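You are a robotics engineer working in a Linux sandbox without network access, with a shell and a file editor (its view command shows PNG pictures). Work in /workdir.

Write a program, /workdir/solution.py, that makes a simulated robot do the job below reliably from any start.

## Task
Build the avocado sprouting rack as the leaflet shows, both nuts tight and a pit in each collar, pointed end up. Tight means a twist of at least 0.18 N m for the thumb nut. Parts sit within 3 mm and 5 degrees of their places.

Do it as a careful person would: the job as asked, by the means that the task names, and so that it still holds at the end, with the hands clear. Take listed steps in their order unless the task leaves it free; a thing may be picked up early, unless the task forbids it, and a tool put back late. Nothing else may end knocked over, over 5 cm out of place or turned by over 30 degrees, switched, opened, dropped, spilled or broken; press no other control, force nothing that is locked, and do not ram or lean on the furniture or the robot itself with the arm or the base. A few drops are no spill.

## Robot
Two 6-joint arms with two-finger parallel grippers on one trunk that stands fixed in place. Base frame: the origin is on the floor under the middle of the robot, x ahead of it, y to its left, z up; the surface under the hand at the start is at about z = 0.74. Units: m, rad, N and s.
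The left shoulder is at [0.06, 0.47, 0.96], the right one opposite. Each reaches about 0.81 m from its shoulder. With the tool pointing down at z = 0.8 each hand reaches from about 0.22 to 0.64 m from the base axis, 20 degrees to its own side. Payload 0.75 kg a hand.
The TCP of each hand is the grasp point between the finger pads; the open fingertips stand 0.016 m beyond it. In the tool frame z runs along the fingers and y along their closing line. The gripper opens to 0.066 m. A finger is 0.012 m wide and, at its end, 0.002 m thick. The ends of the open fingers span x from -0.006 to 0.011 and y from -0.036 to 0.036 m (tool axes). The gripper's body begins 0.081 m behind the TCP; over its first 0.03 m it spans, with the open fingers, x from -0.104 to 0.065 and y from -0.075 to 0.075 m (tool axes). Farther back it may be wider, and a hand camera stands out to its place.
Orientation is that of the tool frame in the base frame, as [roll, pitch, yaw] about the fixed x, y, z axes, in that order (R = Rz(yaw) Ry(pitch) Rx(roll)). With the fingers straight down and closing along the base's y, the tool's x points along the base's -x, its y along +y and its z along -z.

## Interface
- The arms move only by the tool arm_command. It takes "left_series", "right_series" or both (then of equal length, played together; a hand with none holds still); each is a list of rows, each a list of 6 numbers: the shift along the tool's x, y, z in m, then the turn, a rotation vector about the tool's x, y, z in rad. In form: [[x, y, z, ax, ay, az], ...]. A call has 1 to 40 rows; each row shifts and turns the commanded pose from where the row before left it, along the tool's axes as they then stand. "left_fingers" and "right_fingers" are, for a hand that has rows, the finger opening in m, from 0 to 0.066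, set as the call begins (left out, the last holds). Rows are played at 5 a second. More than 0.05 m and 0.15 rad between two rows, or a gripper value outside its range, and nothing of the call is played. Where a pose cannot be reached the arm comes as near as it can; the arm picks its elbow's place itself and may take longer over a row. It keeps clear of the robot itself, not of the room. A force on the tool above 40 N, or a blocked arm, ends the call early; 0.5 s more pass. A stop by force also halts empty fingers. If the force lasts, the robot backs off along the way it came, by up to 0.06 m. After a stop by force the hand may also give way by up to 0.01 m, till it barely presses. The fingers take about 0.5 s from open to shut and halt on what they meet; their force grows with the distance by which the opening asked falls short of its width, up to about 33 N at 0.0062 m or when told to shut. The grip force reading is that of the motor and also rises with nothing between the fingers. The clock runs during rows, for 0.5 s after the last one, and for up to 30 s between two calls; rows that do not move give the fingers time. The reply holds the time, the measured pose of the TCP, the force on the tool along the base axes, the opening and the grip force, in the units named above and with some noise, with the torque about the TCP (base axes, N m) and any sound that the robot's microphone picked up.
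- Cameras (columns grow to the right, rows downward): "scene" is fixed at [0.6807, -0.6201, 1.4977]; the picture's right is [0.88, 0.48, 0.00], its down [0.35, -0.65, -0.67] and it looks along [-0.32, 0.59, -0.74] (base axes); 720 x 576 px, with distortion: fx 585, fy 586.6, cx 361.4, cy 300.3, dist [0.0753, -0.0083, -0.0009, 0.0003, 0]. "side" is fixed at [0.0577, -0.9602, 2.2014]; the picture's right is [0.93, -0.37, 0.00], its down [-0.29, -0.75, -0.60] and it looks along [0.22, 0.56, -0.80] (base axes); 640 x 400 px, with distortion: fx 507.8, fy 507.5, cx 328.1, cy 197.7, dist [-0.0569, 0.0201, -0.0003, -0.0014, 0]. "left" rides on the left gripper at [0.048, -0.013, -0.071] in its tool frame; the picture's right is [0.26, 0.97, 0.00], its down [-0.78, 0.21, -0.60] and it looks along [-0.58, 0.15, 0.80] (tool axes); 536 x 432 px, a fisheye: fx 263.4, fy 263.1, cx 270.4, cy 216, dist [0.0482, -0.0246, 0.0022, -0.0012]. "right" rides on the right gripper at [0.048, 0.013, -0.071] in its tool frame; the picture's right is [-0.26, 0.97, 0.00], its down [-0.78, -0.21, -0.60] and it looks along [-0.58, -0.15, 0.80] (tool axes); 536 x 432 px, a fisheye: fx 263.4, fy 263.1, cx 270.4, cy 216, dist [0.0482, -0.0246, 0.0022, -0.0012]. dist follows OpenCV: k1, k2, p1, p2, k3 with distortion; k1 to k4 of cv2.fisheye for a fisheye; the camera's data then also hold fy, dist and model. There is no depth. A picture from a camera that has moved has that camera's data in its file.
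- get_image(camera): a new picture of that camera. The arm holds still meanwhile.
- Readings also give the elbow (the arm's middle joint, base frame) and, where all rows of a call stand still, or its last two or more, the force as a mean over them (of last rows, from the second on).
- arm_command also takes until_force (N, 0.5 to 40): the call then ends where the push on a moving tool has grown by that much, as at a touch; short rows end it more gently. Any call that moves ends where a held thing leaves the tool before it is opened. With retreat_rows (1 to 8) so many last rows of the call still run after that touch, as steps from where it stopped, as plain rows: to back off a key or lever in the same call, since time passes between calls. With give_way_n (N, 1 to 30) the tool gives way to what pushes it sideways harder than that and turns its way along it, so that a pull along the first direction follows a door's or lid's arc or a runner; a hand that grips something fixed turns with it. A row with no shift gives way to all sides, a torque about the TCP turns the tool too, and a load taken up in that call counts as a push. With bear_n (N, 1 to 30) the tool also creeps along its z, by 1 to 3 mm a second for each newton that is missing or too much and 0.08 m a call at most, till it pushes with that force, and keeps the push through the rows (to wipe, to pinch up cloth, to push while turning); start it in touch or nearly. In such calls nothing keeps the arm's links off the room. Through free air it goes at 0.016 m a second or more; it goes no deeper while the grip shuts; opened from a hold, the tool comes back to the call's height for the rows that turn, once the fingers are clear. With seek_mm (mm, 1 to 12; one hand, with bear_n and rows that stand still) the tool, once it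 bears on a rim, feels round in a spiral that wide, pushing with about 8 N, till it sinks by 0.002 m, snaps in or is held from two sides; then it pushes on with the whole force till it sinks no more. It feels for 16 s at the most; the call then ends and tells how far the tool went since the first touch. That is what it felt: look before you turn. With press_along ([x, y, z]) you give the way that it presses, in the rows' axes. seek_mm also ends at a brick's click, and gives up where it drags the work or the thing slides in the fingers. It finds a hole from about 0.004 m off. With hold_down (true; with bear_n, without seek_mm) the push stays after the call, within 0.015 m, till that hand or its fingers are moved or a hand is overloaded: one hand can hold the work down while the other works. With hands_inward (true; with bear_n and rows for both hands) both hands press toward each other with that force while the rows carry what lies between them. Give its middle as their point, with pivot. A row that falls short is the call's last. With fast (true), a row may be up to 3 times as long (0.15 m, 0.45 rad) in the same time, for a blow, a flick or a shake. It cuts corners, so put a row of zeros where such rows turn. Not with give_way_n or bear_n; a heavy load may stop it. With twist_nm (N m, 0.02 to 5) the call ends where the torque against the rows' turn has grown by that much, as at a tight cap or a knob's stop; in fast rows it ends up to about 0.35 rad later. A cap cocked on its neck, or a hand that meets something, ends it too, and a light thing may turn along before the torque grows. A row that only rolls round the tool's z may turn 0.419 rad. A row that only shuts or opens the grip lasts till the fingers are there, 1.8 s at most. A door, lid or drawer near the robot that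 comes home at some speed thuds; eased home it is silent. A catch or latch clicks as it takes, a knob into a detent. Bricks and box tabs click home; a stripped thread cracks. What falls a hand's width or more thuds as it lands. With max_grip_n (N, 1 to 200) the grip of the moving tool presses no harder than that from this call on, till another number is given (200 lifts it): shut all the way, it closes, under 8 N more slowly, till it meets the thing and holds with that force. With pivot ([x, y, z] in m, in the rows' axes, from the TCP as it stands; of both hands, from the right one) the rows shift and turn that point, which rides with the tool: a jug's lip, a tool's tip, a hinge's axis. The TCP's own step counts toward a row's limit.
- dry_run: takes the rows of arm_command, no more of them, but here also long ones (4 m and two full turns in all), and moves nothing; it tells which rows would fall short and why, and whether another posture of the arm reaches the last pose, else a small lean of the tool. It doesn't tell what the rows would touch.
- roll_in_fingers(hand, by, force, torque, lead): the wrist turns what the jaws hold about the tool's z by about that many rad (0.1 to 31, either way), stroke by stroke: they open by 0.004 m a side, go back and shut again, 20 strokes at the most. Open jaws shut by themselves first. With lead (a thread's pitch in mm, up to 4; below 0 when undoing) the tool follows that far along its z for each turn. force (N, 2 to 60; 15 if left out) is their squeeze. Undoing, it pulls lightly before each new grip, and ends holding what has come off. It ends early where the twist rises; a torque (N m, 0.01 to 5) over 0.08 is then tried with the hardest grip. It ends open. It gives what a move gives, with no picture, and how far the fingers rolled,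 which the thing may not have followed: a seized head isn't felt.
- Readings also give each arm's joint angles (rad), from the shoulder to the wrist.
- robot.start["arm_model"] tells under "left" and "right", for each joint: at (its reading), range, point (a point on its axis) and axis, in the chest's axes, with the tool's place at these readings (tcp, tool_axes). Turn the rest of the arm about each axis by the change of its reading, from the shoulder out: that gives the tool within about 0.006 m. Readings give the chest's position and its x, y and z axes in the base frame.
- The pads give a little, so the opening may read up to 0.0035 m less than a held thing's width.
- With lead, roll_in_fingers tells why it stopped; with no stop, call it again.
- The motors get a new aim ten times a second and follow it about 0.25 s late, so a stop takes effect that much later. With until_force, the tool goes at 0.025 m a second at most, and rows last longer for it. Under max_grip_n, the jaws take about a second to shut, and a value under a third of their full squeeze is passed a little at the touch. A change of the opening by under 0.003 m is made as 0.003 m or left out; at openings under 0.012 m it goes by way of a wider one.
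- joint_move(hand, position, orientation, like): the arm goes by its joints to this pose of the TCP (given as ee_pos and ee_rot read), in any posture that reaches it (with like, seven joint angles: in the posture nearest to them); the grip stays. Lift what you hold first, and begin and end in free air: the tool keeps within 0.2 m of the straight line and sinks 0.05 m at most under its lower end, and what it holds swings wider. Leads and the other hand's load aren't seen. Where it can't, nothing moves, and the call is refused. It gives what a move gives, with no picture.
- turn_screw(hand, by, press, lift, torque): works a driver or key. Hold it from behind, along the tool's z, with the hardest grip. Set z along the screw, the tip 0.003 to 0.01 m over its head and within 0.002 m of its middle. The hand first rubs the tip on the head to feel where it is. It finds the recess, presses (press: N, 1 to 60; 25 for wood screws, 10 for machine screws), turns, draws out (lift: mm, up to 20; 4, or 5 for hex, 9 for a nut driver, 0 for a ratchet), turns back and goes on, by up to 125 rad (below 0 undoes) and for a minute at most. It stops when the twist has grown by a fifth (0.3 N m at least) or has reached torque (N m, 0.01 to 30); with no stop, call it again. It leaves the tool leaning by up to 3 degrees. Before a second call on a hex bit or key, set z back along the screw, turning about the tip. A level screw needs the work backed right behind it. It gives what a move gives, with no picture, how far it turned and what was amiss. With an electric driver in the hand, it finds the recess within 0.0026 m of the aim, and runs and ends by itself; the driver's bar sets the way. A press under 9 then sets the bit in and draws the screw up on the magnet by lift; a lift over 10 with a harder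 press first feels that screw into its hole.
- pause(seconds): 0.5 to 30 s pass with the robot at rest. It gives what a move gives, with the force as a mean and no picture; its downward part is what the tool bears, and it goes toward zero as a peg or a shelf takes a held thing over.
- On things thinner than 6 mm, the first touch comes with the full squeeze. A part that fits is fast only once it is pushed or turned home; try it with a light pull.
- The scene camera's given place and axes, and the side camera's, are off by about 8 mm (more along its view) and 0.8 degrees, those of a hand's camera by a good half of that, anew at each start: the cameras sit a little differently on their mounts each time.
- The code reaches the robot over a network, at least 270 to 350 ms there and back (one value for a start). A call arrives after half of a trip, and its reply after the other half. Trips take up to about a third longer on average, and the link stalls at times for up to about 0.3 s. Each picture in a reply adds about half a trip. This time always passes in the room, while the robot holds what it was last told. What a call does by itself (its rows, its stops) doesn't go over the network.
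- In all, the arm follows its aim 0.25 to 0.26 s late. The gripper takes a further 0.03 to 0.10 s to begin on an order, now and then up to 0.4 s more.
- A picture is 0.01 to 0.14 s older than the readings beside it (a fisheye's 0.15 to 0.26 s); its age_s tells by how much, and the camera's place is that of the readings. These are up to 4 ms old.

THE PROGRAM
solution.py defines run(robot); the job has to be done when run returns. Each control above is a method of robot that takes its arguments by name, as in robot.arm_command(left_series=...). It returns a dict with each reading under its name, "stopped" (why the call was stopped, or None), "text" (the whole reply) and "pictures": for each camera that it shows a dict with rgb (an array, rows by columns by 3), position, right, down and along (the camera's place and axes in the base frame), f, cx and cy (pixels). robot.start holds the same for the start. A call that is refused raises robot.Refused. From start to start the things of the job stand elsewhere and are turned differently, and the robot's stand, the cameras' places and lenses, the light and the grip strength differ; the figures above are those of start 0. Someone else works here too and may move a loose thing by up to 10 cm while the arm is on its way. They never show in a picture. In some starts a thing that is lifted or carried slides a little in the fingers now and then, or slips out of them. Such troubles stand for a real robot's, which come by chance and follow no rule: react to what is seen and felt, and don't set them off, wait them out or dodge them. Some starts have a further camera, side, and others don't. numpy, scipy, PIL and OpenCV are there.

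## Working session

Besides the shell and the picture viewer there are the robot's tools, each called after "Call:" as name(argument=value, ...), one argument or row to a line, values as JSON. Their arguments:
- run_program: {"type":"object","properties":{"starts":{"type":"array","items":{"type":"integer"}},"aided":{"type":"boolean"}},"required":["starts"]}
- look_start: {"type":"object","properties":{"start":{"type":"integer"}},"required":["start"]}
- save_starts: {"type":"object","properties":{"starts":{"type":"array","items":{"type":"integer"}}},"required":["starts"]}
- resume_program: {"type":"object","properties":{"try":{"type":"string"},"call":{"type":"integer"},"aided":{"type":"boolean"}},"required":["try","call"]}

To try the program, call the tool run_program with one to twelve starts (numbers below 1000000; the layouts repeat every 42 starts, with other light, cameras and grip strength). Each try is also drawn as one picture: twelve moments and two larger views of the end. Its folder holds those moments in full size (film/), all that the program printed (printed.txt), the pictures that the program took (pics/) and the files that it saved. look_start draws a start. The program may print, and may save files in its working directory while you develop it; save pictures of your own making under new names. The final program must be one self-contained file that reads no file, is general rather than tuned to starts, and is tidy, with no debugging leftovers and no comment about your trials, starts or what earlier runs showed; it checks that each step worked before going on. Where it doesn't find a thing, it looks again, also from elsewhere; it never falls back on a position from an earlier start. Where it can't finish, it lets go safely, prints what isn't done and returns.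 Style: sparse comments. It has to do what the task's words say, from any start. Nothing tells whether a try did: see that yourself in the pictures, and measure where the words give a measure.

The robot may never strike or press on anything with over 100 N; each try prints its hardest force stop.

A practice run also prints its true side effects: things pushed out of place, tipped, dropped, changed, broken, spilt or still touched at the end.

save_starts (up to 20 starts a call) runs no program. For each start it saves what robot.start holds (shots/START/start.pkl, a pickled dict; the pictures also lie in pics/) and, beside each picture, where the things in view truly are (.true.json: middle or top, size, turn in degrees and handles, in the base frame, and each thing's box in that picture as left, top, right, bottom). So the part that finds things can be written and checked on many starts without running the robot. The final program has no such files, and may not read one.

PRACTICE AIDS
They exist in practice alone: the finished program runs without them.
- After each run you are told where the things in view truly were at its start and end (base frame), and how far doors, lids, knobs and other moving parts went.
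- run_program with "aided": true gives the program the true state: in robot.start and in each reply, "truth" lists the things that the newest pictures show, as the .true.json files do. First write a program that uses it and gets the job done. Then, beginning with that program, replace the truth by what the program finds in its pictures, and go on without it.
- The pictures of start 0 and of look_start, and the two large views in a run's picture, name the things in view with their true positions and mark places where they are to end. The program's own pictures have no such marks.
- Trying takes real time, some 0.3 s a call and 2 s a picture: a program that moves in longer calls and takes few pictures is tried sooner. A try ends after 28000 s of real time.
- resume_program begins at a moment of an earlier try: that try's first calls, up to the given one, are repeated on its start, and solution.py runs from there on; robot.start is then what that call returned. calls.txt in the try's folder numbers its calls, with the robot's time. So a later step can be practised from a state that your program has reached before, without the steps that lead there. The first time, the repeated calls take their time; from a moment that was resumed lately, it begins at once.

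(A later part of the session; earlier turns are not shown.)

```bash
cd /workdir; cat src/j_plan.py; cat dev/t_pit.py dev/hooks.py dev/t_job.py
```

```text
# ---------------------------------------------------------------- planning

REACH = 0.595
PAD = np.array([3.2, 0, 10.7]) * MM
NEVER = 1e3
NUT_OPENING = 0.042

Grip = collections.namedtuple("Grip", "height force ways")
GRIPS = {POST: Grip(42, 200, 4), RAIL: Grip(9.5, 200, 1), NUT: Grip(15, 15, 24), VASE: Grip(96, 15, 24),
         COLLAR: Grip(17, 15, 24), PIT: Grip(22, 15, 24)}


def holds(shape, more=False):
    """Tool poses in a part's frame, one of each kind that its symmetry tells apart; more serve in tight places or after a fall."""
    height, tilts = GRIPS[shape].height * MM, (0, 10, 20, 25, 30, 35, 40, 45, 50)
    if shape is RAIL:
        places = itertools.product((-146, -66, 0, 66, 146), (-90, 90), np.arange(0, 51, 2.5) if more else tilts)
        return [tool_pose([x * MM, 0, height], heading * DEG, tilt * DEG) @ Pose(-PAD) for x, heading, tilt in places]
    ways = [(height, tilt) for tilt in tilts]
    if more:
        ways += [(shape.inside[:, 2].mean(), s * tilt) for s in (1, -1) for tilt in (15, 30, 40, 45, 50, 70, 90, 110, 130, 135, 140, 165)]
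    return [tool_pose(UP * z, 0, tilt * DEG) @ Pose(-PAD) for z, tilt in ways]


def span(shape, hold):
    """A part's width between the pads."""
    across = np.arange(-33, 33.1, 0.5) * MM
    distance = shape.distance(hold @ (PAD + across[:, None] * [0, 1, 0]), holes=shape is RAIL)
    return np.ptp(across[distance < max(distance.min(), 0) + 0.3 * MM])


def opening(width):
    return min(round(width / MM) + 16, 66) * MM


def strain(hand, pose):
    """The cost of an arm's posture: stretched, near a joint's end, or with a straight wrist."""
    q = inverse(hand, pose)
    reach = norm(pose.p - pose.R[:, 2] * HAND - shoulder(hand))
    if q is None or reach > REACH:
        return NEVER
    room = min(*(q - Q_LOW), *(Q_HIGH - q))
    return NEVER if room < 0 else (max(reach - 0.56, 0) / 0.025) ** 2 + (max(0.4 - room, 0) / 0.23) ** 2 + 0.04 * q[5] ** 2


def forearm(hand, q):
    return Thing("arm", LIMB, Pose(chain(hand, q)[1][2], rot_z(q[0]) @ rot_y(q[1] + q[2])))


def within_reach(hand, pose):
    """The pose, drawn towards the shoulder as far as the arm's length asks."""
    wrist = pose.p - pose.R[:, 2] * HAND - shoulder(hand)
    beyond = norm(wrist[:2]) - np.sqrt(max((REACH + 2 * MM) ** 2 - wrist[2] ** 2, 0))
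    return pose.shifted(-unit(wrist * [1, 1, 0]) * max(beyond, 0))


class Planner:
    def __init__(self, scene):
        self.scene, self.tried = scene, []

    def effort(self, hand, pose):
        """The cost of a pose: its strain, and its likeness to poses that ended in trouble."""
        likenesses = (np.exp(-(norm(pose.p - t.p) / 0.06) ** 2 - (3 - (pose.R * t.R).sum()) / 0.1) for t in self.tried)
        return strain(hand, pose) + sum(likenesses)

    def best_turn(self, hand, thing, pose, hold, lift):
        """The cheapest of the turns about its axis with which a hold reaches a part at a pose, and its cost."""
        turns = [upright((0, 0, 0), a) for a in np.linspace(0, 2 * np.pi, GRIPS[thing.shape].ways, endpoint=False)]
        tools = [pose @ turned @ hold for turned in turns]
        costs = [max(self.effort(hand, tool), strain(hand, tool.shifted(UP * lift))) + ((np.pi - tool.lean) / 0.6) ** 2
                 + (tool.R[2, 1] / 0.15) ** 2 if tool.lean > 2.1 else NEVER for tool in tools]
        best = (NEVER, None)
        for i in np.argsort(costs):
            if costs[i] >= min(best[0], 20):
                break
            bulk = gripper(round(opening(span(thing.shape, hold)) / MM))
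            gap = self.scene.clearance(tools[i] @ bulk.points, bulk.room, [thing])
            if gap > 1.2 * MM:
                best = min(best, (costs[i] + 3 * (max(0.012 - gap, 0) / 0.008) ** 2, turns[i]), key=lambda b: b[0])
        return best

    def delivery(self, hand, thing, hold, stops):
        """The cost of the best stop for a part that is held so, the stop, and the part's turn there."""
        best = (NEVER, None, None)
        for onward, stop in sorted(stops, key=lambda s: s[0]):
            if onward < best[0]:
                cost, turned = self.best_turn(hand, thing, stop.pose, hold, stop.fit.depth * MM + 0.012)
                lopsided = (norm(hold @ PAD * [1, 1, 0]) / 0.08) ** 2 * bool(stop.supports)
                best = min(best, (cost + lopsided + onward, stop, turned), key=lambda b: b[0])
        return best

    def ways(self, thing, stops, more):
        """Each hand and hold with the cost of the way on, the cheapest first."""
        ways = [(self.delivery(hand, thing, hold, stops)[0], hand, hold) for hand in SIDE for hold in holds(thing.shape, more)]
        return sorted(ways, key=lambda way: way[0])

    def pick(self, thing, pose, ways):
        """The cost of the best way from a pose on, its hand, and the hand's pose in the part's frame."""
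        best = (NEVER, None, None)
        for onward, hand, hold in ways:
            if onward < best[0]:
                cost, turned = self.best_turn(hand, thing, pose, hold, 0.025)
                best = min(best, (cost + onward, hand, turned and turned @ hold), key=lambda b: b[0])
        return best

    def stops(self, thing, seat, more):
        """The seat, and places to stand a part or to lay it down on the way, each with the cost of the way on."""
        stops = [(0, seat)]
        stages = [([seat.pose.R], 4, more and thing.shape is RAIL)] + [(on_side(30), 2, True)] * (more and thing.shape is not RAIL)
        for turns, count, odd in stages:
            ways = self.ways(thing, stops, odd)
            spots = [spot for R in turns for spot in self.scene.spots(thing, R, count)]
            stops += [stop for stop in ((4 + self.pick(thing, spot.pose, ways)[0], spot) for spot in spots) if stop[0] < NEVER]
        return stops

    def plan(self, things, seat):
        """Which of some parts to take to a seat, the hand and its hold, and the stops on the way."""
        for more, thing in itertools.product((False, True), sorted(things, key=lambda t: norm(t.pose.p - seat.pose.p))):
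            if more or thing.pose.lean < 0.35:
                stops = self.stops(thing, seat, more)
                cost, hand, hold = self.pick(thing, thing.pose, self.ways(thing, stops, more))
                if hand:
                    say(f'pick {thing.kind} by {hand} cost {cost:.1f} tilt {180 - hold.lean / DEG:.0f} heading {(thing.pose @ hold).yaw / DEG % 360 - 180:.0f} lean {thing.pose.lean / DEG:.0f}')  # dev
                    return thing, hand, hold, stops
        raise Failed(f"no hand can bring a {name(seat.kind)} to its place" if things else f"a {name(seat.kind)} is missing")

    def onward(self, arm, seat, direct):
        """Stops that a hand can get to with what it holds; at worst places to put it down as it hangs."""
        for more in (False, True):
            stops = self.stops(arm.held, seat, more)[not direct:]
            if self.delivery(arm.hand, arm.held, arm.hold, stops)[1]:
                return stops
        return [(0, spot) for a in range(0, 360, 45) for spot in self.scene.spots(arm.held, rot_z(a * DEG) @ arm.held.pose.R, 3)]

    def stroke(self, nut):
        """The hand that can turn a nut farthest at a time, its hold, and the headings of one clockwise stroke."""
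        best, bulk = (0, None), gripper(round(NUT_OPENING / MM))
        for hand, hold in itertools.product(SIDE, holds(NUT)):
            def free(heading):
                tool = upright(nut.pose.p, heading) @ hold
                return strain(hand, tool) < 2.5 and self.scene.clearance(tool @ bulk.points, bulk.room, [nut]) > 2 * MM

            ahead, steps = np.arctan2(*(nut.pose.p - shoulder(hand))[1::-1]), np.arange(0, 135, 5) * DEG
            headings = [*itertools.takewhile(free, ahead + steps)][::-1] + [*itertools.takewhile(free, ahead - steps)][1:]
            best = max(best, (len(headings) * hold.lean ** 3, hand, hold, headings), key=lambda b: b[0])
        if best[1] is None or len(best[3]) < 6:
            raise Failed("no hand can turn the nut")
        return best[1:]

    def route(self, arm, goal, others):
        """Joint angles that lead out, up, across and in to a pose, and by how much they fall short of the room wanted."""
        points, room = arm.bulk()

        def gap(q):
            at = np.vstack([arm.errors.tool(q) @ points, forearm(arm.hand, q).pose @ LIMB.points[::5]])
            return self.scene.clearance(at, np.r_[room, np.zeros(len(at) - len(room))], [arm.held], others)

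        @functools.cache
        def leg(pose, level, way):
            aside = (0 * UP, -0.08 * pose.R[:, 2], 0.12 * unit((shoulder(arm.hand) - pose.p) * [1, 1, 0]))[way]
            out = pose.shifted(aside)
            rise = max(self.scene.table + level - (out @ points)[:, 2].min(), 0)
            poses = [pose.shifted(aside * share) for share in np.linspace(0, 1, 5 * bool(way), endpoint=False)]
            poses += [out.shifted(UP * z) for z in np.linspace(0, rise, 1 + int(rise / 0.02 + 0.9))]
            path = [arm.errors.joints(within_reach(arm.hand, p), None) for p in poses]
            if any(q is None for q in path) or abs(np.diff(path, axis=0)).max(initial=0) > 1:
                return NEVER, path
            gaps = np.array([gap(q) for q in path])
            wanted = np.minimum(0.016, gaps[0] + 3 * MM * np.arange(len(path))) - 2 * MM
            return (wanted - gaps).max() + (NEVER if gaps.min() < min(gaps[0] - MM, MM) else 0), path

        start, best = arm.pose, (0.012, None)
        near = norm(goal.p - start.p) < 0.03 and norm(goal.minus(start)[3:]) < 0.2
        ways = [(0, 0)] if arm.held else sorted(itertools.product(range(3), repeat=2), key=sum)
        for (out, into), level in itertools.product(ways, (0, 0.135, 0.16, 0.19, 0.22, 0.26, 0.1, 0.07)[0 if near else 1:]):
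            (short, first), (shorter, last) = leg(start, level, out), leg(goal, level, into)
            if max(short, shorter) < best[0]:
                first = [arm.q] + first[1:]
                across = np.linspace(first[-1], last[-1], 2 + int(abs(first[-1] - last[-1]) @ [12, 9, 7, 4, 4, 4]))[1:-1]
                short = max(short, shorter, *((0.004 if near else 0.014) - gap(q) for q in across))
                best = min(best, (short, [*first[1:], *across, *last[::-1]]), key=lambda b: b[0])
                if short < best[0] + 1e-9: told = (level, out, into)  # dev
                if short < MM:
                    break
        if best[1] is None:
            raise NoWay(f"the {arm.hand} hand finds no free way")
        say(f'    route {arm.hand} level {told[0]} slack {-best[0] / MM:.0f} rows {len(best[1])} ways {told[1:]}')  # dev
        return best

    def viewpoint(self, arm, points, subjects=(), others=(), eyes=(), slope=30):
        """The way to where a hand camera sees points from close by, and across the lines from other eyes."""
        mount, centre, options = arm.errors.mount, points.mean(0), []
        for dip, droop in itertools.product((15, 30, 45, 60), (-15, 0, 15)):
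            level = tool_pose((0, 0, 0), 0, (54 - dip + droop) * DEG).R
            aim = np.arctan2(*(level @ mount.R[:, 2])[1::-1])
            for bearing, distance in itertools.product(np.arange(0, 360, 20) * DEG, (0.15, 0.18, 0.22, 0.28)):
                sight, R = rot_z(bearing) @ rot_y(dip * DEG)[:, 0], rot_z(bearing - aim) @ level
                pose = Pose(centre - distance * sight - R @ mount.p, R)
                alike = sum((sight @ unit(centre - eye)) ** 2 for eye in eyes)
                cost = self.effort(arm.hand, pose) + distance / 0.05 + ((dip - slope) / 20) ** 2 + abs(droop) / 40 + 4 * alike
                options.append((cost, pose))
        best, bulk = (NEVER, None), gripper(66)
        blocks = [thing for thing in self.scene.things if thing not in subjects] + list(others[:1])
        for cost, pose in sorted(options, key=lambda o: o[0]):
            if cost >= best[0]:
                break
            if self.scene.clearance(pose @ bulk.points, bulk.room, also=others) > 0.018:
                cost += 10 * np.any([thing.hides(points, pose @ mount.p) for thing in blocks], 0).mean()
                if cost < best[0]:
                    with contextlib.suppress(NoWay):
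                        short, path = self.route(arm, pose, others)
                        best = min(best, (cost + max(short - MM, 0) / MM, path), key=lambda b: b[0])
        if best[1] is None:
            raise NoWay(f"the {arm.hand} hand finds no place to look from")
        return best[1]


class Lab(Job):
    rng=np.random.default_rng(sum(map(ord,os.getcwd())));order=[]
    def insert(s,arm,stop,goal,watcher):
        thing=arm.held
        if thing.shape is not PIT or not stop.supports: return Job.insert(s,arm,stop,goal,watcher)
        if not Lab.order: Lab.order=list(s.rng.permutation(list('ABCD')))
        T=Lab.order.pop();feet=np.zeros((1,3));say('TECH',T)
        if T=='A': Job.insert(s,arm,stop,goal,watcher)
        else:
            arm.move(goal(7*MM),.005);arm.settle(goal(7*MM),1.2*MM,arm.hold.inv@feet,3);s.measure(arm,stop,watcher)
            if T=='B':
                for _ in range(3):
                    arm.settle(goal(2*MM),.5*MM,arm.hold.inv@feet);s.measure(arm,stop,watcher);off=thing.pose.p-stop.pose.p
                    if norm(off[:2])<.6*MM and off[2]<3*MM: break
            else:
                arm.settle(goal(4*MM),.6*MM,arm.hold.inv@feet);calm=arm.reading('contact_force')[2];bottom=goal(0)
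                for h in (-2,-4,-6):
                    arm.move(bottom.shifted(UP*h*MM),.003,free=False);push=arm.reading('contact_force')[2]-calm
                    say(f'    pressed to {h}:',((arm.pose@PAD-bottom@PAD)/MM).round(1),round(push,1))
                    if push>5: break
                if T=='C':
                    aim=arm.errors.tool(arm.order+arm.sag(arm.order));c=thing.pose.p
                    arm.send([q-arm.sag(q) for q in (arm.joints(spun(aim,a,c)) for a in (.07,.14,.07,0,-.07,-.14,-.07,0,0))])
                s.measure(arm,stop,watcher)
        report('  before',thing,stop)
def run(robot):
    DEV.out=open('out.txt','w');DEV.t0=time.time();DEV.robot=Recorder(robot);job=Lab(DEV.robot)
    try:
        job.build();verdict(job)
        if not job.first_open():
            say('EXTRA');job.troubles=TROUBLES-3
            for seat in job.seats[-4:]*2:
                if job.rig.last['t']>2900: break
                if not seat.thing: continue
                pit=seat.thing;seat.clear();seat.tries=0
                try:
                    thing,hand,hold,stops=job.planner.plan([pit],seat);job.pick(job.arms[hand],thing,hold);job.deliver(job.arms[hand],stops)
                    if job.arms[hand].held: break
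                    pit.seat,seat.thing=seat,pit
                except Failed as f: say('TROUBLE',f);break
    except Exception: say(traceback.format_exc());print(traceback.format_exc()[-100:])
    try: job.wind_up()
    except Exception: say(traceback.format_exc());print(traceback.format_exc()[-100:])
    say('END',job.rig.last['t'],round(time.time()-DEV.t0),round(time.process_time()))
import pickle,os,time,sys,traceback
np.set_printoptions(precision=4,suppress=True,linewidth=200)
class DEV: out=None;robot=None;n=0;t0=time.time();last=None;truths=[]
def say(*a):
    if DEV.out: print(*a,file=DEV.out,flush=True)
class Recorder:
    def __init__(s,robot,n=0):
        s._r=robot; s.start=robot.start; s.Refused=robot.Refused; s.n=n; s.f=open('calls.log','w')
    def __getattr__(s,n):
        def f(**k):
            r=getattr(s._r,n)(**k); s.n+=1
            if n=='get_image' and r.get('truth'): DEV.truths=(DEV.truths+[r['truth']])[-4:]
            if n!='get_image': print(s.n,n,{a:(len(b) if 'series' in a else b) for a,b in k.items()},'|',' '.join(l for l in r['text'].split('\n') if not l.startswith(('chest','left_elbow','right_elbow')) and 'allow a turn' not in l),file=s.f,flush=True)
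            extra=[l for l in r['text'].split('\n') if n!='get_image' and not l.startswith(('chest','left_','right_','t:','stops so far')) and 'allow a turn' not in l]
            if r.get('stopped') or extra: say(f'   [#{s.n} {n}]',r.get('stopped'),extra)
            return r
        return f
def _names(): return {k:v for k,v in globals().items() if isinstance(v,Shape) or (isinstance(v,type) and v.__module__==Pose.__module__)}
class _P(pickle.Pickler):
    def persistent_id(s,o):
        if isinstance(o,Recorder): return 'robot'
        if isinstance(o,Gripper): return 'gripper'
        if isinstance(o,(Shape,type)):
            for k,v in _names().items():
                if v is o: return k
class _U(pickle.Unpickler):
    def persistent_load(s,k): return DEV.robot if k=='robot' else gripper(66) if k=='gripper' else globals().get(k,Job)
def dump(o,path):
    with open(path,'wb') as f:_P(f).dump(o)
def undump(path): return _U(open(path,'rb')).load()
def checkpoint(job):
    if not DEV.robot: return
    os.makedirs('ck',exist_ok=True);dump(job,f'ck/{DEV.robot.n}.pkl');say(f'--- checkpoint {DEV.robot.n} t={job.rig.last["t"]} real={time.time()-DEV.t0:.0f}')
def overlay(v,things,others,size=400,gamma=.7,centre=None,radius=None):
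    t=things[-1];c=t.middle if centre is None else centre;r=radius or norm(t.shape.box[1]-t.shape.box[0])/2+.008
    uv=v.project(c+r*np.r_[np.eye(3),-np.eye(3)])
    lo=np.maximum(uv.min(0),0);hi=np.minimum(uv.max(0),[536,432]);c=(lo+hi)/2;s=size/max((hi-lo).max(),20)
    A=np.float32([[s,0,size/2-s*c[0]],[0,s,size/2-s*c[1]]])
    im=cv2.warpAffine((255*(v.rgb/255)**gamma).astype(np.uint8),A,(size,size),flags=cv2.INTER_CUBIC)
    for t in things:
        o=t.outline(v,others)
        if len(o[0])==0: continue
        e=t.edges(v,o,3);off,st=e.nearest()
        for p,g in zip((e.at-c)*s+size/2,st*np.exp(-off**2)): cv2.circle(im,(int(round(p[0])),int(round(p[1]))),1,(0,255,0) if g>.4 else (255,0,60),-1)
    return im
def show(roots,before,views,things):
    if not DEV.robot: return
    n=DEV.robot.n;os.makedirs('ov',exist_ok=True)
    r=lambda v:' '.join(f'{x:.1f}' for x in v)
    say(f'      fit#{n}',' | '.join(f'{t.kind} {t.support:.2f}/{t.seen}/{t.tint:.2f} [{r((t.middle-before[t]@t.shape.box.mean(0))/MM)}] [{r(t.pose.minus(before[t])[3:]/DEG)}]' for t in roots))
    cv2.imwrite(f'ov/{n}.jpg',np.hstack([overlay(v,list(roots),things) for v in views[:4]])[...,::-1])
    W=[copy.copy(v) for v in views]
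    for v in W: v.rgb=v.rgb.astype(np.uint8)
    dump((roots,before,W,things),f'ov/{n}.pkl')
_send=Arm.send
def _logged(s,orders,*a,**k):
    q0,o0=s.q,s.order;r=_send(s,orders,*a,**k)
    if DEV.robot:
        with open('servo.log','a') as f: print(DEV.robot.n,int(s.hand=='left'),len(orders),int(s.held is not None),sys._getframe(1).f_code.co_name,*(f'{x:.5f}' for x in np.r_[q0,o0,orders[max(len(orders)-4,0)],s.order,s.q]),file=f)
    return r
Arm.send=_logged
WORD={'base':'base','rail':'rail','post':'post','nut':'nut','vase':'vase','pit':'avocado','red':'red','blue':'blue','white':'white','yellow':'yellow'}
def true_of(thing):
    for T in DEV.truths[::-1]:
        T=T['things'] if isinstance(T,dict) else T
        c=[t for t in T if WORD[thing.kind] in t['name'] and norm(np.array(t['centre'])-thing.middle)<.03]
        if c: return min(c,key=lambda t:norm(np.array(t['centre'])-thing.middle))
def report(label,thing,stop):
    rel=stop.pose.inv@thing.pose;off=(stop.pose.inv@thing.middle-thing.shape.box.mean(0))/MM;t=true_of(thing);more=''
    if t:
        more=f"true tilt {t['tilt']} z {t['centre'][2]}"
        for s in stop.supports:
            u=true_of(s)
            if u and s.shape in (VASE,COLLAR): more+=f" off {np.round(1e3*(np.array(t['centre'])-u['centre'])[:2])} its tilt {u['tilt']}"
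    say(label,thing.kind,'off',off.round(1),f'lean {rel.lean/DEG:.1f}',(rel.R[:2,2]/DEG).round(1),'holds' if not stop.supports or stop.holds(thing) else 'ASKEW',more)
def verdict(job):
    T={}
    for c in ('left','right','scene'):
        r=job.rig.call('get_image',camera=c).get('truth') or []
        for t in (r['things'] if isinstance(r,dict) else r): T[t['name'],tuple(np.round(t['centre'],2))]=t
    T=list(T.values());B=[t for t in T if 'base' in t['name']];R=[t for t in T if 'rail' in t['name']]
    if not B: return
    b=upright(B[0]['centre'],B[0]['yaw']*DEG);rows=[]
    for t in sorted(T,key=lambda t:(t['name'].split()[-1],-t['centre'][1])):
        p=(b.inv@np.array(t['centre']))/MM;x=min([*SLOTS,*SOCKETS,0],key=lambda x:abs(x-p[0]))
        rows.append(f"{t['name'].split()[-1][:3]}{x}:{p[0]-x:.0f},{p[1]:.0f},z{t['centre'][2]*1e3:.0f},t{t['tilt']}")
    say('VERDICT',' '.join(rows))
def begin(robot):
    DEV.out=open('out.txt','w');DEV.t0=time.time()
    if robot.start['t']>0:
        tr,n=open('/workdir/dev/resume.txt').read().split();DEV.robot=Recorder(robot,int(n));job=undump(f'/workdir/runs/{tr}/ck/{n}.pkl');job.rig.last={**job.rig.last,**robot.start};job.troubles=0
    else: DEV.robot=Recorder(robot);job=Job(DEV.robot)
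    return job
def run(robot):
    job=begin(robot)
    try: job.build()
    except Exception: say(traceback.format_exc());print(traceback.format_exc()[-100:])
    try: job.wind_up();verdict(job)
    except Exception: say(traceback.format_exc());print(traceback.format_exc()[-100:])
    say('END',job.rig.last['t'],round(time.time()-DEV.t0),round(time.process_time()))
```

```bash
cd /workdir; ls runs | tail -15; grep -n -E "TECH|before|placed pit|review pit|TROUBLE|VERDICT|EXTRA|pick pit|deliver pit|lost|found" runs/030_start1/out.txt | cut -c1-220 | tail -80
```

```text
029_start7
029_start8
029_start9
030_start0
030_start1
030_start10
030_start12
030_start15
030_start17
030_start19
030_start2
030_start4
030_start6
030_start8
030_start9
896:  deliver pit by left to [267.   3. 740.] cost 5.8 spot lean 0
903:  placed pit off [-0.4  1.7  1.7] lean 2.5 [-2.3 -0.9] holds true tilt 0 z 0.762
905:pick pit by right cost 1.8 tilt 0 heading 90 lean 2
912:  deliver pit by right to [ 408. -183.  868.] cost 0.9 seat
919:TECH A
931:  before pit off [ 0.5 -0.6  0.9] lean 1.9 [ 1.1 -1.5] holds true tilt 3 z 0.889 off [ 0. -1.] its tilt 1
935:  placed pit off [0.3 0.2 0.2] lean 5.8 [3.3 4.8] ASKEW true tilt 3 z 0.889 off [0. 0.] its tilt 0
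937:pick pit by right cost 3.9 tilt 0 heading -31 lean 6
944:  deliver pit by right to [ 410. -186.  867.] cost 1.4 seat
950:TECH B
959:  before pit off [-0.  -0.5  0.5] lean 0.8 [-0.3 -0.8] holds true tilt 3 z 0.889 off [ 0. -1.] its tilt 0
963:  placed pit off [-0.2  0.3  0.2] lean 4.5 [-0.4  4.5] ASKEW true tilt 4 z 0.889 off [0. 0.] its tilt 0
965:pick pit by right cost 3.8 tilt 0 heading -2 lean 5
972:  deliver pit by right to [ 409. -187.  867.] cost 1.3 seat
979:TECH C
990:  before pit off [ 0.1 -0.7  1. ] lean 2.2 [ 0.7 -2.1] holds true tilt 4 z 0.889 off [-1.  0.] its tilt 0
994:  placed pit off [0.1 0.2 0.1] lean 4.8 [2.5 4.1] ASKEW true tilt 4 z 0.889 off [0. 0.] its tilt 0
996:pick pit by right cost 3.9 tilt 0 heading -31 lean 5
1003:  deliver pit by right to [ 410. -186.  867.] cost 1.8 seat
1009:TECH B
1026:  before pit off [-0.6 -0.6  1.6] lean 0.4 [-0.3  0.2] holds true tilt 2 z 0.89 off [-1.  1.] its tilt 0
1030:  placed pit off [-0.3 -0.2  0.2] lean 1.5 [-0.  -1.5] holds true tilt 1 z 0.889 off [0. 1.] its tilt 0
1042:  review pit off [-0.9 -0.8 -0.2] lean 8.1 [-6.1 -5.3] ASKEW true tilt 8 z 0.889 off [0. 1.] its tilt 0
1047:  review pit off [-1.3 -0.9 -0.2] lean 9.8 [-7.2 -6.6] ASKEW true tilt 11 z 0.888 off [-1.  2.] its tilt 0
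1052:  review pit off [-0.1 -0.2  0.1] lean 1.1 [-1.1  0. ] holds true tilt 1 z 0.889 off [0. 1.] its tilt 0
1057:  review pit off [-0.6 -0.8 -0.1] lean 8.4 [-4.2 -7.2] ASKEW true tilt 7 z 0.889 off [-1.  1.] its tilt 0
1059:pick pit by right cost 4.4 tilt 10 heading 134 lean 10
1066:  deliver pit by right to [413. -55. 867.] cost 2.1 seat
1075:TECH A
1087:  before pit off [ 0.8 -1.1  2.1] lean 0.5 [-0.4 -0.4] holds true tilt 3 z 0.891 off [-1. -1.] its tilt 0
1091:  placed pit off [-0.8 -0.7  0.7] lean 2.8 [-2.   1.9] holds true tilt 5 z 0.889 off [-1.  1.] its tilt 0
1093:pick pit by right cost 3.8 tilt 0 heading 149 lean 8
1100:  deliver pit by right to [ 410. -120.  866.] cost 1.3 seat
1106:TECH D
1116:  before pit off [-0.1 -0.7  0.2] lean 0.6 [ 0.1 -0.5] holds true tilt 3 z 0.889 off [0. 0.] its tilt 0
1120:  placed pit off [-0.2  0.  -0.2] lean 2.7 [ 1.8 -2. ] holds true tilt 3 z 0.889 off [-1.  0.] its tilt 0
1122:pick pit by left cost 6.0 tilt 10 heading -49 lean 8
1129:  deliver pit by left to [414.  11. 867.] cost 3.8 seat
1136:TECH A
1159:  before pit off [-0.5  0.1  0.8] lean 0.6 [-0.6 -0. ] holds true tilt 1 z 0.89 off [1. 0.] its tilt 0
1163:  placed pit off [-0.  -1.   1.5] lean 4.7 [4.6 0.9] ASKEW true tilt 10 z 0.889 off [-2.  0.] its tilt 0
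1165:pick pit by left cost 5.0 tilt 20 heading -79 lean 5
1172:  deliver pit by left to [415.  14. 867.] cost 2.2 seat
1178:TECH B
1187:  before pit off [-0.2 -1.4  2.8] lean 3.3 [-0.5 -3.2] holds true tilt 7 z 0.892 off [-1.  0.] its tilt 0
1191:  placed pit off [-0.  -1.5  0.5] lean 5.9 [ 2.8 -5.2] ASKEW true tilt 7 z 0.889 off [-1.  0.] its tilt 0
1193:pick pit by left cost 6.2 tilt 10 heading -108 lean 6
1200:  deliver pit by left to [415.  13. 867.] cost 1.0 seat
1208:TECH C
1218:  before pit off [-0.5 -0.6  0.3] lean 0.1 [-0.1  0. ] holds true tilt 1 z 0.889 off [0. 0.] its tilt 0
1222:  placed pit off [-0.5 -0.7  0.6] lean 0.3 [-0.2 -0.3] holds true tilt 2 z 0.889 off [0. 1.] its tilt 0
1234:  review pit off [-0.3 -0.1  0. ] lean 0.7 [-0.6 -0.4] holds true tilt 2 z 0.889 off [0. 1.] its tilt 0
1239:  review pit off [-0.8 -0.2  0.3] lean 4.8 [-4.1 -2.5] ASKEW true tilt 5 z 0.889 off [-1.  1.] its tilt 0
1244:  review pit off [-0.1 -0.2  0.2] lean 1.4 [-1.1 -0.8] holds true tilt 1 z 0.889 off [0. 1.] its tilt 0
1249:  review pit off [-0.  -0.4  0.3] lean 4.7 [-0.3 -4.7] holds true tilt 4 z 0.889 off [-1.  0.] its tilt 0
1251:pick pit by right cost 4.0 tilt 0 heading -61 lean 5
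1258:  deliver pit by right to [413. -56. 866.] cost 1.2 seat
1265:TECH D
1275:  before pit off [-0.1 -0.7 -0. ] lean 1.1 [ 0.5 -0.9] holds true tilt 5 z 0.889 off [-1.  0.] its tilt 0
1279:  placed pit off [-0.1 -0.6 -0.2] lean 1.1 [-0.6 -1. ] holds true tilt 5 z 0.889 off [-1.  0.] its tilt 0
1292:  review pit off [-0.2 -0.1  0. ] lean 2.1 [-1.8 -1. ] holds true tilt 2 z 0.889 off [0. 1.] its tilt 0
1297:  review pit off [-0.1 -0.6  0.1] lean 5.7 [ 1.  -5.6] ASKEW true tilt 5 z 0.889 off [-1.  0.] its tilt 0
1302:  review pit off [-0.  -0.2  0.2] lean 1.2 [-1.1 -0.4] holds true tilt 1 z 0.889 off [0. 1.] its tilt 0
1307:  review pit off [-0.3 -0.4  0.1] lean 4.5 [-0.6 -4.4] holds true tilt 4 z 0.889 off [-1.  0.] its tilt 0
1309:pick pit by right cost 3.5 tilt 0 heading 14 lean 5
1316:  deliver pit by right to [413. -56. 866.] cost 1.8 seat
1323:TECH A
1335:  before pit off [-0.7  0.4  2.1] lean 3.0 [ 0.2 -3. ] holds true tilt 4 z 0.891 off [1. 1.] its tilt 0
1339:  placed pit off [ 0.8 -1.8  0.7] lean 7.2 [ 6. -4.] ASKEW true tilt 20 z 0.888 off [-2. -1.] its tilt 0
1341:pick pit by right cost 3.7 tilt 0 heading 55 lean 7
1348:  deliver pit by right to [413. -55. 867.] cost 1.4 seat
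1356:TECH C
1367:  before pit off [ 1.  -0.6  1.4] lean 4.0 [ 3.9 -0.5] holds true tilt 13 z 0.889 off [-1. -1.] its tilt 1
1371:  placed pit off [ 1.4 -1.2  1.6] lean 4.8 [ 0.9 -4.8] holds true tilt 15 z 0.888 off [-2. -2.] its tilt 0
1383:  review pit off [-0.4 -0.2 -0.1] lean 1.1 [-1.1 -0.1] holds true tilt 2 z 0.889 off [0. 1.] its tilt 0
1388:  review pit off [ 0.5 -0.4 -2.2] lean 4.1 [ 3.3 -2.3] holds true tilt 15 z 0.888 off [-2. -2.] its tilt 0
1393:  review pit off [-0.1 -0.2  0.2] lean 1.1 [-1.  -0.5] holds true tilt 1 z 0.889 off [0. 1.] its tilt 0
1398:  review pit off [-0.1 -0.5  0.3] lean 3.8 [-0.7 -3.8] holds true tilt 4 z 0.889 off [-1.  0.] its tilt 0
1400:VERDICT bas0:0,0,z751,t0 col-99:1,2,z868,t0 col-33:-1,2,z868,t0 col33:-0,2,z868,t0 col99:0,1,z868,t0 pit-99:-0,2,z889,t2 pit-33:1,0,z888,t15 pit33:-0,1,z889,t4 pit99:-1,1,z889,t1 pos-152:-0,0,z795,t0 pos152:0,-0,z79
1401:EXTRA
```

```bash
cd /workdir; cat src/d_view.py src/h_find.py src/f_shapez.py; cat dev/pitstat.py dev/pitstat2.py
```

```text
# ---------------------------------------------------------------- pictures

# Sections of a finger in the tool frame: z, x from, x to, and y from, y to beyond half the opening.
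FINGER = np.array([[15.7, -1.5, 8.3, -0.2, 2], [0, -7, 11.3, 1.4, 8.5], [-15, -12.5, 14.3, 2.9, 15],
                   [-27, -18, 16.5, 4.1, 20], [-38, -28, 24.5, 5.3, 25], [-48, -28, 24, 6.3, 28],
                   [-73, -23, 19, 7, 30]]) * MM
FINGER_EDGES = np.array([[[-1.5, -0.17, 15.7], [-19.8, 4.96, -34.3]], [[0, -0.17, 15.7], [6.7, -0.17, 15.7]],
                         [[8.24, 1.93, 15.7], [14.25, 15, -14.3]]]) * MM


def finger_corners(width):
    """Corners of both fingers' sections: (finger, section, corner, xyz)."""
    one = FINGER[:, [[1, 3, 0], [1, 4, 0], [2, 4, 0], [2, 3, 0]]] + [0, width / 2, 0]
    return np.array([one, one * [1, -1, 1]])


class View:
    """A hand camera's picture with its lens and its pose."""

    def __init__(self, picture, arm):
        self.rgb = np.ascontiguousarray(picture["rgb"], np.float32)
        self.focal = np.array([picture["f"], picture["fy"]])
        self.middle = np.array([picture["cx"], picture["cy"]])
        self.dist = picture["dist"]
        self.hand, self.width, self.white = arm.hand, arm.width, arm.white
        q = inverse(arm.hand, camera_reading(picture) @ arm.errors.nominal_mount.inv, arm.q)
        self.q = arm.q if q is None else q
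        self.pose = arm.errors.camera(self.q)
        self.blocked = arm.rig.arms[OTHER[arm.hand]].body
        self.mask(arm.errors.mount)

    def stretch(self, angle):
        k, a2 = self.dist, angle * angle
        return 1 + a2 * (k[0] + a2 * (k[1] + a2 * (k[2] + a2 * k[3])))

    def pixels(self, local):
        r = np.hypot(local[..., 0], local[..., 1]) + 1e-12
        angle = np.arctan2(r, local[..., 2])
        return self.middle + self.focal * local[..., :2] * (angle * self.stretch(np.minimum(angle, 1.4)) / r)[..., None]

    def project(self, points):
        return self.pixels((points - self.pose.p) @ self.pose.R)

    def rays(self, pixels):
        xy = (pixels - self.middle) / self.focal
        r = angle = norm(xy) + 1e-12
        for _ in range(6):
            angle = r / self.stretch(angle)
        return np.concatenate([xy * (np.sin(angle) / r)[..., None], np.cos(angle)[..., None]], -1)

    def mask(self, mount, margin=3):
        """Marks the pixels that show neither the fingers nor the lens's dark corners."""
        free = np.zeros(self.rgb.shape[:2], np.uint8)
        cv2.circle(free, np.int32(self.middle), int(1.09 * self.focal[0]), 1, -1)
        corners = finger_corners(self.width)
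        rings = np.concatenate([corners, (corners + np.roll(corners, 1, 2)) / 2], 2)
        for finger in self.pixels(mount.inv @ rings):
            for pair in zip(finger, finger[1:]):
                cv2.fillConvexPoly(free, cv2.convexHull(np.int32(np.concatenate(pair) + 0.5)), 0)
        free[-25:] = 0
        self.free = cv2.erode(free, np.ones((2 * margin + 1,) * 2, np.uint8), borderValue=0)

    def shows(self, pixels):
        at = np.clip(pixels + 0.5, 0, np.array(self.free.shape[::-1]) - 1).astype(int)
        return self.free[at[..., 1], at[..., 0]] > 0

    def colours(self, pixels):
        flat = np.float32(pixels).reshape(-1, 2)
        rows = np.resize(flat, (len(flat) // 256 + 1, 256, 2))
        colours = cv2.remap(self.rgb, rows, None, cv2.INTER_LINEAR).reshape(-1, 3)
        return colours[:len(flat)].reshape(*pixels.shape[:-1], 3)


class Edges:
    """The contrast across the picture of a model's edges, up to some pixels to either side."""

    def __init__(self, view, points, tangents, reach):
        self.view, self.points, self.reach = view, points, reach
        self.at = view.project(points)
        moved = (view.project(points[:, None] + 1e-5 * np.eye(3)) - self.at[:, None]) / 1e-5
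        along = unit(np.einsum("nij,ni->nj", moved, tangents))
        self.across = along[:, ::-1] * [1, -1]
        self.slopes = np.einsum("nij,nj->ni", moved, self.across)
        line = self.at[:, None] + np.arange(-reach - 2, reach + 3)[:, None] * self.across[:, None]
        strip = view.colours(line[:, :, None] + np.array([-1.5, 0, 1.5])[:, None] * along[:, None, None]).mean(2)
        self.contrast = norm(strip[:, 2:] - strip[:, :-2]) / (norm(strip).mean(1, keepdims=True) + 40)

    def by_pose(self, origin):
        return np.hstack([self.slopes, np.cross(self.points - origin, self.slopes)])

    def nearest(self):
        """Offset in pixels and strength, from 0 to 1, of the likeliest edge for each point."""
        before, here, after = self.contrast[:, :-2], self.contrast[:, 1:-1], self.contrast[:, 2:]
        offsets = np.arange(-self.reach, self.reach + 1)
        strength = (here >= before) * (here > after) * here ** 2 / (here ** 2 + 0.06 ** 2)
        best = np.arange(len(here)), (strength * np.sqrt(here) * np.exp(-2 * (offsets / self.reach) ** 2)).argmax(1)
        a, b, c = before[best], here[best], after[best]
        return offsets[best[1]] + np.clip((c - a) / (2 * (2 * b - a - c) + 1e-9), -0.5, 0.5), strength[best]


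def finger_equations(view, mount, reach):
    """Normal equations in the camera's seat from the outlines of the open fingers."""
    view.pose = mount
    lines = np.concatenate([(FINGER_EDGES + [0, view.width / 2, 0]) * [1, s, 1] for s in (1, -1)])
    points = np.linspace(lines[:, 0], lines[:, 1], 14)[1:-1].reshape(-1, 3)
    edges = Edges(view, points, np.tile(lines[:, 1] - lines[:, 0], (12, 1)), reach)
    offset, strength = edges.nearest()
    J, weight = edges.by_pose(mount.p), strength / (0.35 ** 2 + (2 * offset / reach) ** 2)
    return J.T * weight @ J, J.T @ (weight * offset)


# ---------------------------------------------------------------- finding things

# Each material's range of tones (log red/green, log blue/green, log green, all against the table's), and its blur.
TONES = {"table": ((0, 0, 0.1), (0.02, 0, -0.3), 0.04),
         "base": ((0.12, -0.08, -0.6), (0.14, -0.1, -1.2), 0.05),
         "rail": ((0.36, -0.23, -0.6), (0.5, -0.39, -1.3), 0.045),
         "post": ((0.43, -0.56, -0.45), (0.51, -0.7, -0.85), 0.045),
         "nut": ((0.38, -0.9, 0), (0.5, -1.5, -0.8), 0.16),
         "vase": ((-0.3, -0.3, -0.9), (0.08, -0.5, -0.7), 0.17),
         "pit": ((0.52, -0.47, -0.6), (0.59, -0.63, -1.1), 0.045),
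         "red": ((0.8, -0.2, -0.7), (1.5, -0.55, -1.5), 0.15),
         "blue": ((0, 0.27, -0.5), (-0.45, 0.58, -1.15), 0.11),
         "yellow": ((0.33, -0.9, 0), (0.4, -2.2, -0.4), 0.14),
         "white": ((0.13, -0.1, 0.3), (0.17, -0.15, 0.1), 0.045)}
COLLARS = ("yellow", "blue", "white", "red")
SHAPES = {"base": BASE, "rail": RAIL, "post": POST, "nut": NUT, "vase": VASE, "pit": PIT, **dict.fromkeys(COLLARS, COLLAR)}
BENCH = np.array([[0.2, -0.62], [0.76, 0.54]])
CELL = 2.5 * MM


def name(kind):
    return f"{kind} collar" if kind in COLLARS else kind


def grid(low, high, z, cell=CELL):
    x, y = np.meshgrid(np.arange(low[0], high[0], cell), np.arange(low[1], high[1], cell), indexing="ij")
    return np.dstack([x, y, np.full_like(x, z)])


def table_colour(views):
    points = grid((0.38, -0.2), (0.62, 0.2), TABLE, 0.01).reshape(-1, 3)
    colours = np.concatenate([v.colours(v.project(points))[v.shows(v.project(points))] for v in views])
    blue = colours[:, 2] - colours[:, 0] / 2
    return np.median(colours[blue > np.median(blue)], 0)


def likeness(kind, points, views, others=(), slack=1):
    """How much, from 0 to 1, the pictures show a material at each point."""
    a, b, blur = TONES[kind]
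    scale = np.array([blur, blur, 0.25]) * slack
    flat = points.reshape(-1, 3)
    total, count = np.zeros(len(flat)), np.full(len(flat), 0.1)
    for view in views:
        offset = flat - view.pose.p
        at = np.flatnonzero((offset @ view.pose.R[:, 2] > 0.4 * norm(offset)) & (norm(offset) < 0.45))
        pixels = view.project(flat[at])
        shown = view.shows(pixels)
        for thing in others:
            shown[shown] = ~thing.hides(flat[at[shown]], view.pose.p)
        at = at[shown]
        light = np.log((view.colours(pixels[shown]) + 8) / (view.white + 8))
        tone, line = (light[:, [0, 2, 1]] - light[:, 1:2] * [1, 1, 0] - a) / scale, np.subtract(b, a) / scale
        miss = tone - np.clip(tone @ line / (line @ line), 0, 1)[:, None] * line
        weight = (0.25 / np.maximum(norm(offset[at]), 0.15)) ** 2
        total[at] += weight * np.exp(-0.5 * (miss ** 2).sum(1))
        count[at] += weight
    return (total / count).reshape(points.shape[:-1])


def resting(shape, R, place):
    """The pose of a shape that is turned so and lies on a place."""
    middle = R @ shape.box.mean(0)
    return Pose(place - np.r_[middle[:2], (shape.points @ R[2]).min()], R)


def on_side(step):
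    return [rot_z(a * DEG) @ rot_y(np.pi / 2) for a in range(0, 360, step)]


def stances(shape, fallen):
    """The ways a shape can rest, each in all its turns."""
    if shape in (BASE, RAIL):
        return [[rot_z(a * DEG) for a in range(-180, 0, 4)]]
    ways = [[rot_z(a * DEG) for a in range(0, 90 if shape is POST else 1, 15)], on_side(15), [rot_y(np.pi)]]
    return ways[:1 if not fallen else 2 if shape in (POST, PIT) else 3]


def candidates(kind, turns, height, maps):
    """Yields the poses at which a thing's colour fills its shape and ends there, the best first."""
    shape, scores = SHAPES[kind], []
    poses = [resting(shape, R, UP * height) for R in turns]
    for pose in poses:
        corners = pose @ shape.hull
        size, radius = np.ptp(corners[:, 2]), (abs(corners[:, :2]).max(0) // CELL + 6) * CELL
        score, levels = 1, (0.8,) if size < 0.03 else (0.3, 0.7) if size < 0.1 else (0.08, 0.5, 0.92)
        for z in (round(height + share * size, 3) for share in levels):
            distance = shape.distance(pose.inv @ grid(-radius, radius + CELL / 2, z), holes=shape is not VASE)
            inside, around = distance < 0, (distance > 3 * MM) & (distance < 12 * MM)
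            match = cv2.filter2D(maps(z), -1, inside / inside.sum() - around / around.sum(), borderType=cv2.BORDER_CONSTANT)
            score = score * np.maximum(match, 0) ** (1 / len(levels))
        scores.append(score)
    best, which, places = np.max(scores, 0), np.argmax(scores, 0), grid(*BENCH, 0)
    while best.max() > 0.04:
        at = np.unravel_index(best.argmax(), best.shape)
        yield poses[which[at]].shifted(places[at])
        best[norm(places - places[at]) < max(0.018, shape.box[1, 1])] = 0


def nearest(views, point, count=8):
    """Copies of the closest views that show a point."""
    showing = [view for view in views if view.shows(view.project(point))]
    return [copy.copy(view) for view in sorted(showing, key=lambda view: norm(view.pose.p - point))[:count]]


def tint(thing, views, others):
    """How much the pictures show a thing's colour where it is thought to be."""
    shares = likeness(thing.kind, thing.pose @ thing.shape.inside, views, [t for t in others if t is not thing], 2)
    return np.sort(shares)[len(shares) // 2:].mean()


def overlaps(thing, others):
    points = thing.pose @ thing.shape.inside
    return any((other.shape.distance(other.pose.inv @ points, holes=other.shape is not VASE) < 0).mean() > 0.35
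               for other in others if other is not thing)


def verify(guess, tilt, views, others):
    """Fits of a guessed thing, also turned in the ways that its colour does not tell apart."""
    lying, fits = 0.5 < guess.pose.lean < 2.6, []
    for yaw in (0, 180) if lying else (0, 30, -30) if guess.shape is POST else (0,):
        thing = Thing(guess.kind, guess.shape, spun(guess.pose, yaw * DEG, guess.middle))
        close, lever = nearest(views, thing.middle), thing.pose.p - thing.middle
        if len(close) >= 3:
            angle = 8 if lying else tilt
            search(thing, close, spread([7, 7, 4], [angle, angle, 8], lever=lever), others)
            refine({thing: spread(3, [2 * angle, 2 * angle, 3], lever=lever)}, close, others)
            thing.tint = tint(thing, close, others)
            fits.append(thing)
    return fits


def find(kind, count, heights, fallen, views, others):
    """Fits of things of a kind at the places, apart from the known ones, that look most like them."""
    maps = functools.cache(lambda z: likeness(kind, grid(*BENCH, z), views, slack=1 if kind == "vase" else 2))
    fits = []
    for turns, height in itertools.product(stances(SHAPES[kind], fallen), heights):
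        guesses = (Thing(kind, SHAPES[kind], pose) for pose in candidates(kind, turns, height, maps))
        for guess in itertools.islice((guess for guess in guesses if not overlaps(guess, others)), count):
            fits += verify(guess, 0.5, views, others)
    return fits


SLOTS = np.array([-99, -33, 33, 99])
SOCKETS = np.array([-152, 152])

# In mm, as the cameras see them: chamfers are left out.
BASE = Shape(Sweep([(164, 39), (168.2, 37.9), (171.3, 34.8), (172.4, 30.6)], [(0, 0), (0, 20.7)]),
             *(Sweep("round", [(23.5, 16), (23.5, 20.7)], x, hole=True) for x in SLOTS),
             *(Sweep("square", [(7.5, 5.5), (7.5, 20.7)], x, hole=True) for x in SOCKETS))
RAIL = Shape(Sweep([(118, 29.9), (140, 14.9), (166, 14.9), (170, 10.8)], [(0, 0.5), (0, 10.6)]),
             *(Sweep("round", [(23, 0.5), (23, 10.6)], x, hole=True) for x in SLOTS),
             *(Sweep("round", [(3.3, 0.5), (3.3, 10.6)], x, hole=True) for x in SOCKETS))
POST = Shape(Sweep("square", [(6.8, 0.3), (6.8, 15), (9.8, 15), (9.8, 74.3)]), Sweep("round", [(2.5, 74.3), (2.5, 96)]))
LIMB = Shape(Sweep("round", [(40, 0), (40, 320)]), spacing=40 * MM)
HOLDER = Shape(Sweep([(60, 20), (60.1, 19.9)], [(0, -4), (0, 15)]))
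NUT = Shape(Sweep("round", [(8.3, 0), (8.3, 7.2), (12.2, 7.2), (12.2, 19.7)]), Sweep("round", [(3.1, 0), (3.1, 19.7)], hole=True))
VASE = Shape(Sweep("round", [(21.9, 0), (21.9, 109.7)]), Sweep("round", [(19.8, 5), (19.8, 109.7)], hole=True))
COLLAR = Shape(Sweep("round", [(17.4, 0), (17.4, 8.2), (27.5, 8.2), (27.5, 19.6)]),
               Sweep("round", [(12.7, 0), (12.7, 10), (21.2, 19.6)], hole=True))
PIT = Shape(Sweep("round", [(7, 0), (12.4, 2.5), (15.5, 7), (17.1, 12), (17.5, 18), (16.6, 25), (13.6, 32), (9.2, 38.5),
                            (4.8, 42.5), (1, 44.5)]))


import re,glob,sys,collections,numpy as np
R=collections.defaultdict(list)
for f in sorted(glob.glob(f'/workdir/runs/{sys.argv[1]}_*/out.txt')):
    T=None;b=None
    for l in open(f):
        if l.startswith('TECH'): T=l.split()[1];b=None
        m=re.match(r'\s+(before|placed) pit off \[(.*?)\] lean (\S+) \[(.*?)\] (\w+) true tilt (\d+)',l)
        if m and T:
            row=(np.array(m[2].split(),float),float(m[3]),int(m[6]))
            if m[1]=='before': b=row
            elif b: R[T].append((b,row,f.split('/')[-2][4:]));T=None
        if l.startswith('TROUBLE') and T: R[T].append(None);T=None
for T,rows in sorted(R.items()):
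    bad=rows.count(None);rows=[r for r in rows if r]
    print(T,len(rows),'troubles',bad)
    print(' true before',sorted(r[0][2] for r in rows))
    print(' true after ',sorted(r[1][2] for r in rows))
rows=[r for v in R.values() for r in v if r]
print('own vs true after')
for t in sorted({r[1][2] for r in rows}): print(t,sorted(r[1][1] for r in rows if r[1][2]==t))
import re,glob,sys,collections,numpy as np
R=collections.defaultdict(list)
for f in sorted(glob.glob(f'/workdir/runs/{sys.argv[1]}_*/out.txt')):
    T=None;b=None
    for l in open(f):
        if l.startswith('pick pit'): w=l.split();pick=(w[3][0],int(w[7]),int(w[11]))
        if 'shut' in l: shut=float(l.split()[1])*1e3
        if 'deliver pit' in l: src=l
        if m:=re.match(r'\s+fit#(\d+)',l): n=int(m[1])
        if l.startswith('TECH'): T=l.split()[1];b=None;push=None
        if m:=re.match(r'\s+(pressed|sunk) to (\S+): \[(.*?)\] (\S+)',l): push=(m[2],m[4])
        m=re.match(r'\s+(before|placed) pit off \[(.*?)\] lean (\S+) \[(.*?)\] (\w+) true tilt (\d+)',l)
        if m and T:
            row=(np.array(m[2].split(),float),float(m[3]),int(m[6]))
            if m[1]=='before': b=row
            elif b: R[T].append((row[2],b[2],f.split('/')[-2][9:],n,pick,round(shut,1),push,b[0]));T=None
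for T in sys.argv[2]:
    for r in sorted(R[T],key=lambda r:r[0]): print(T,*r)
```

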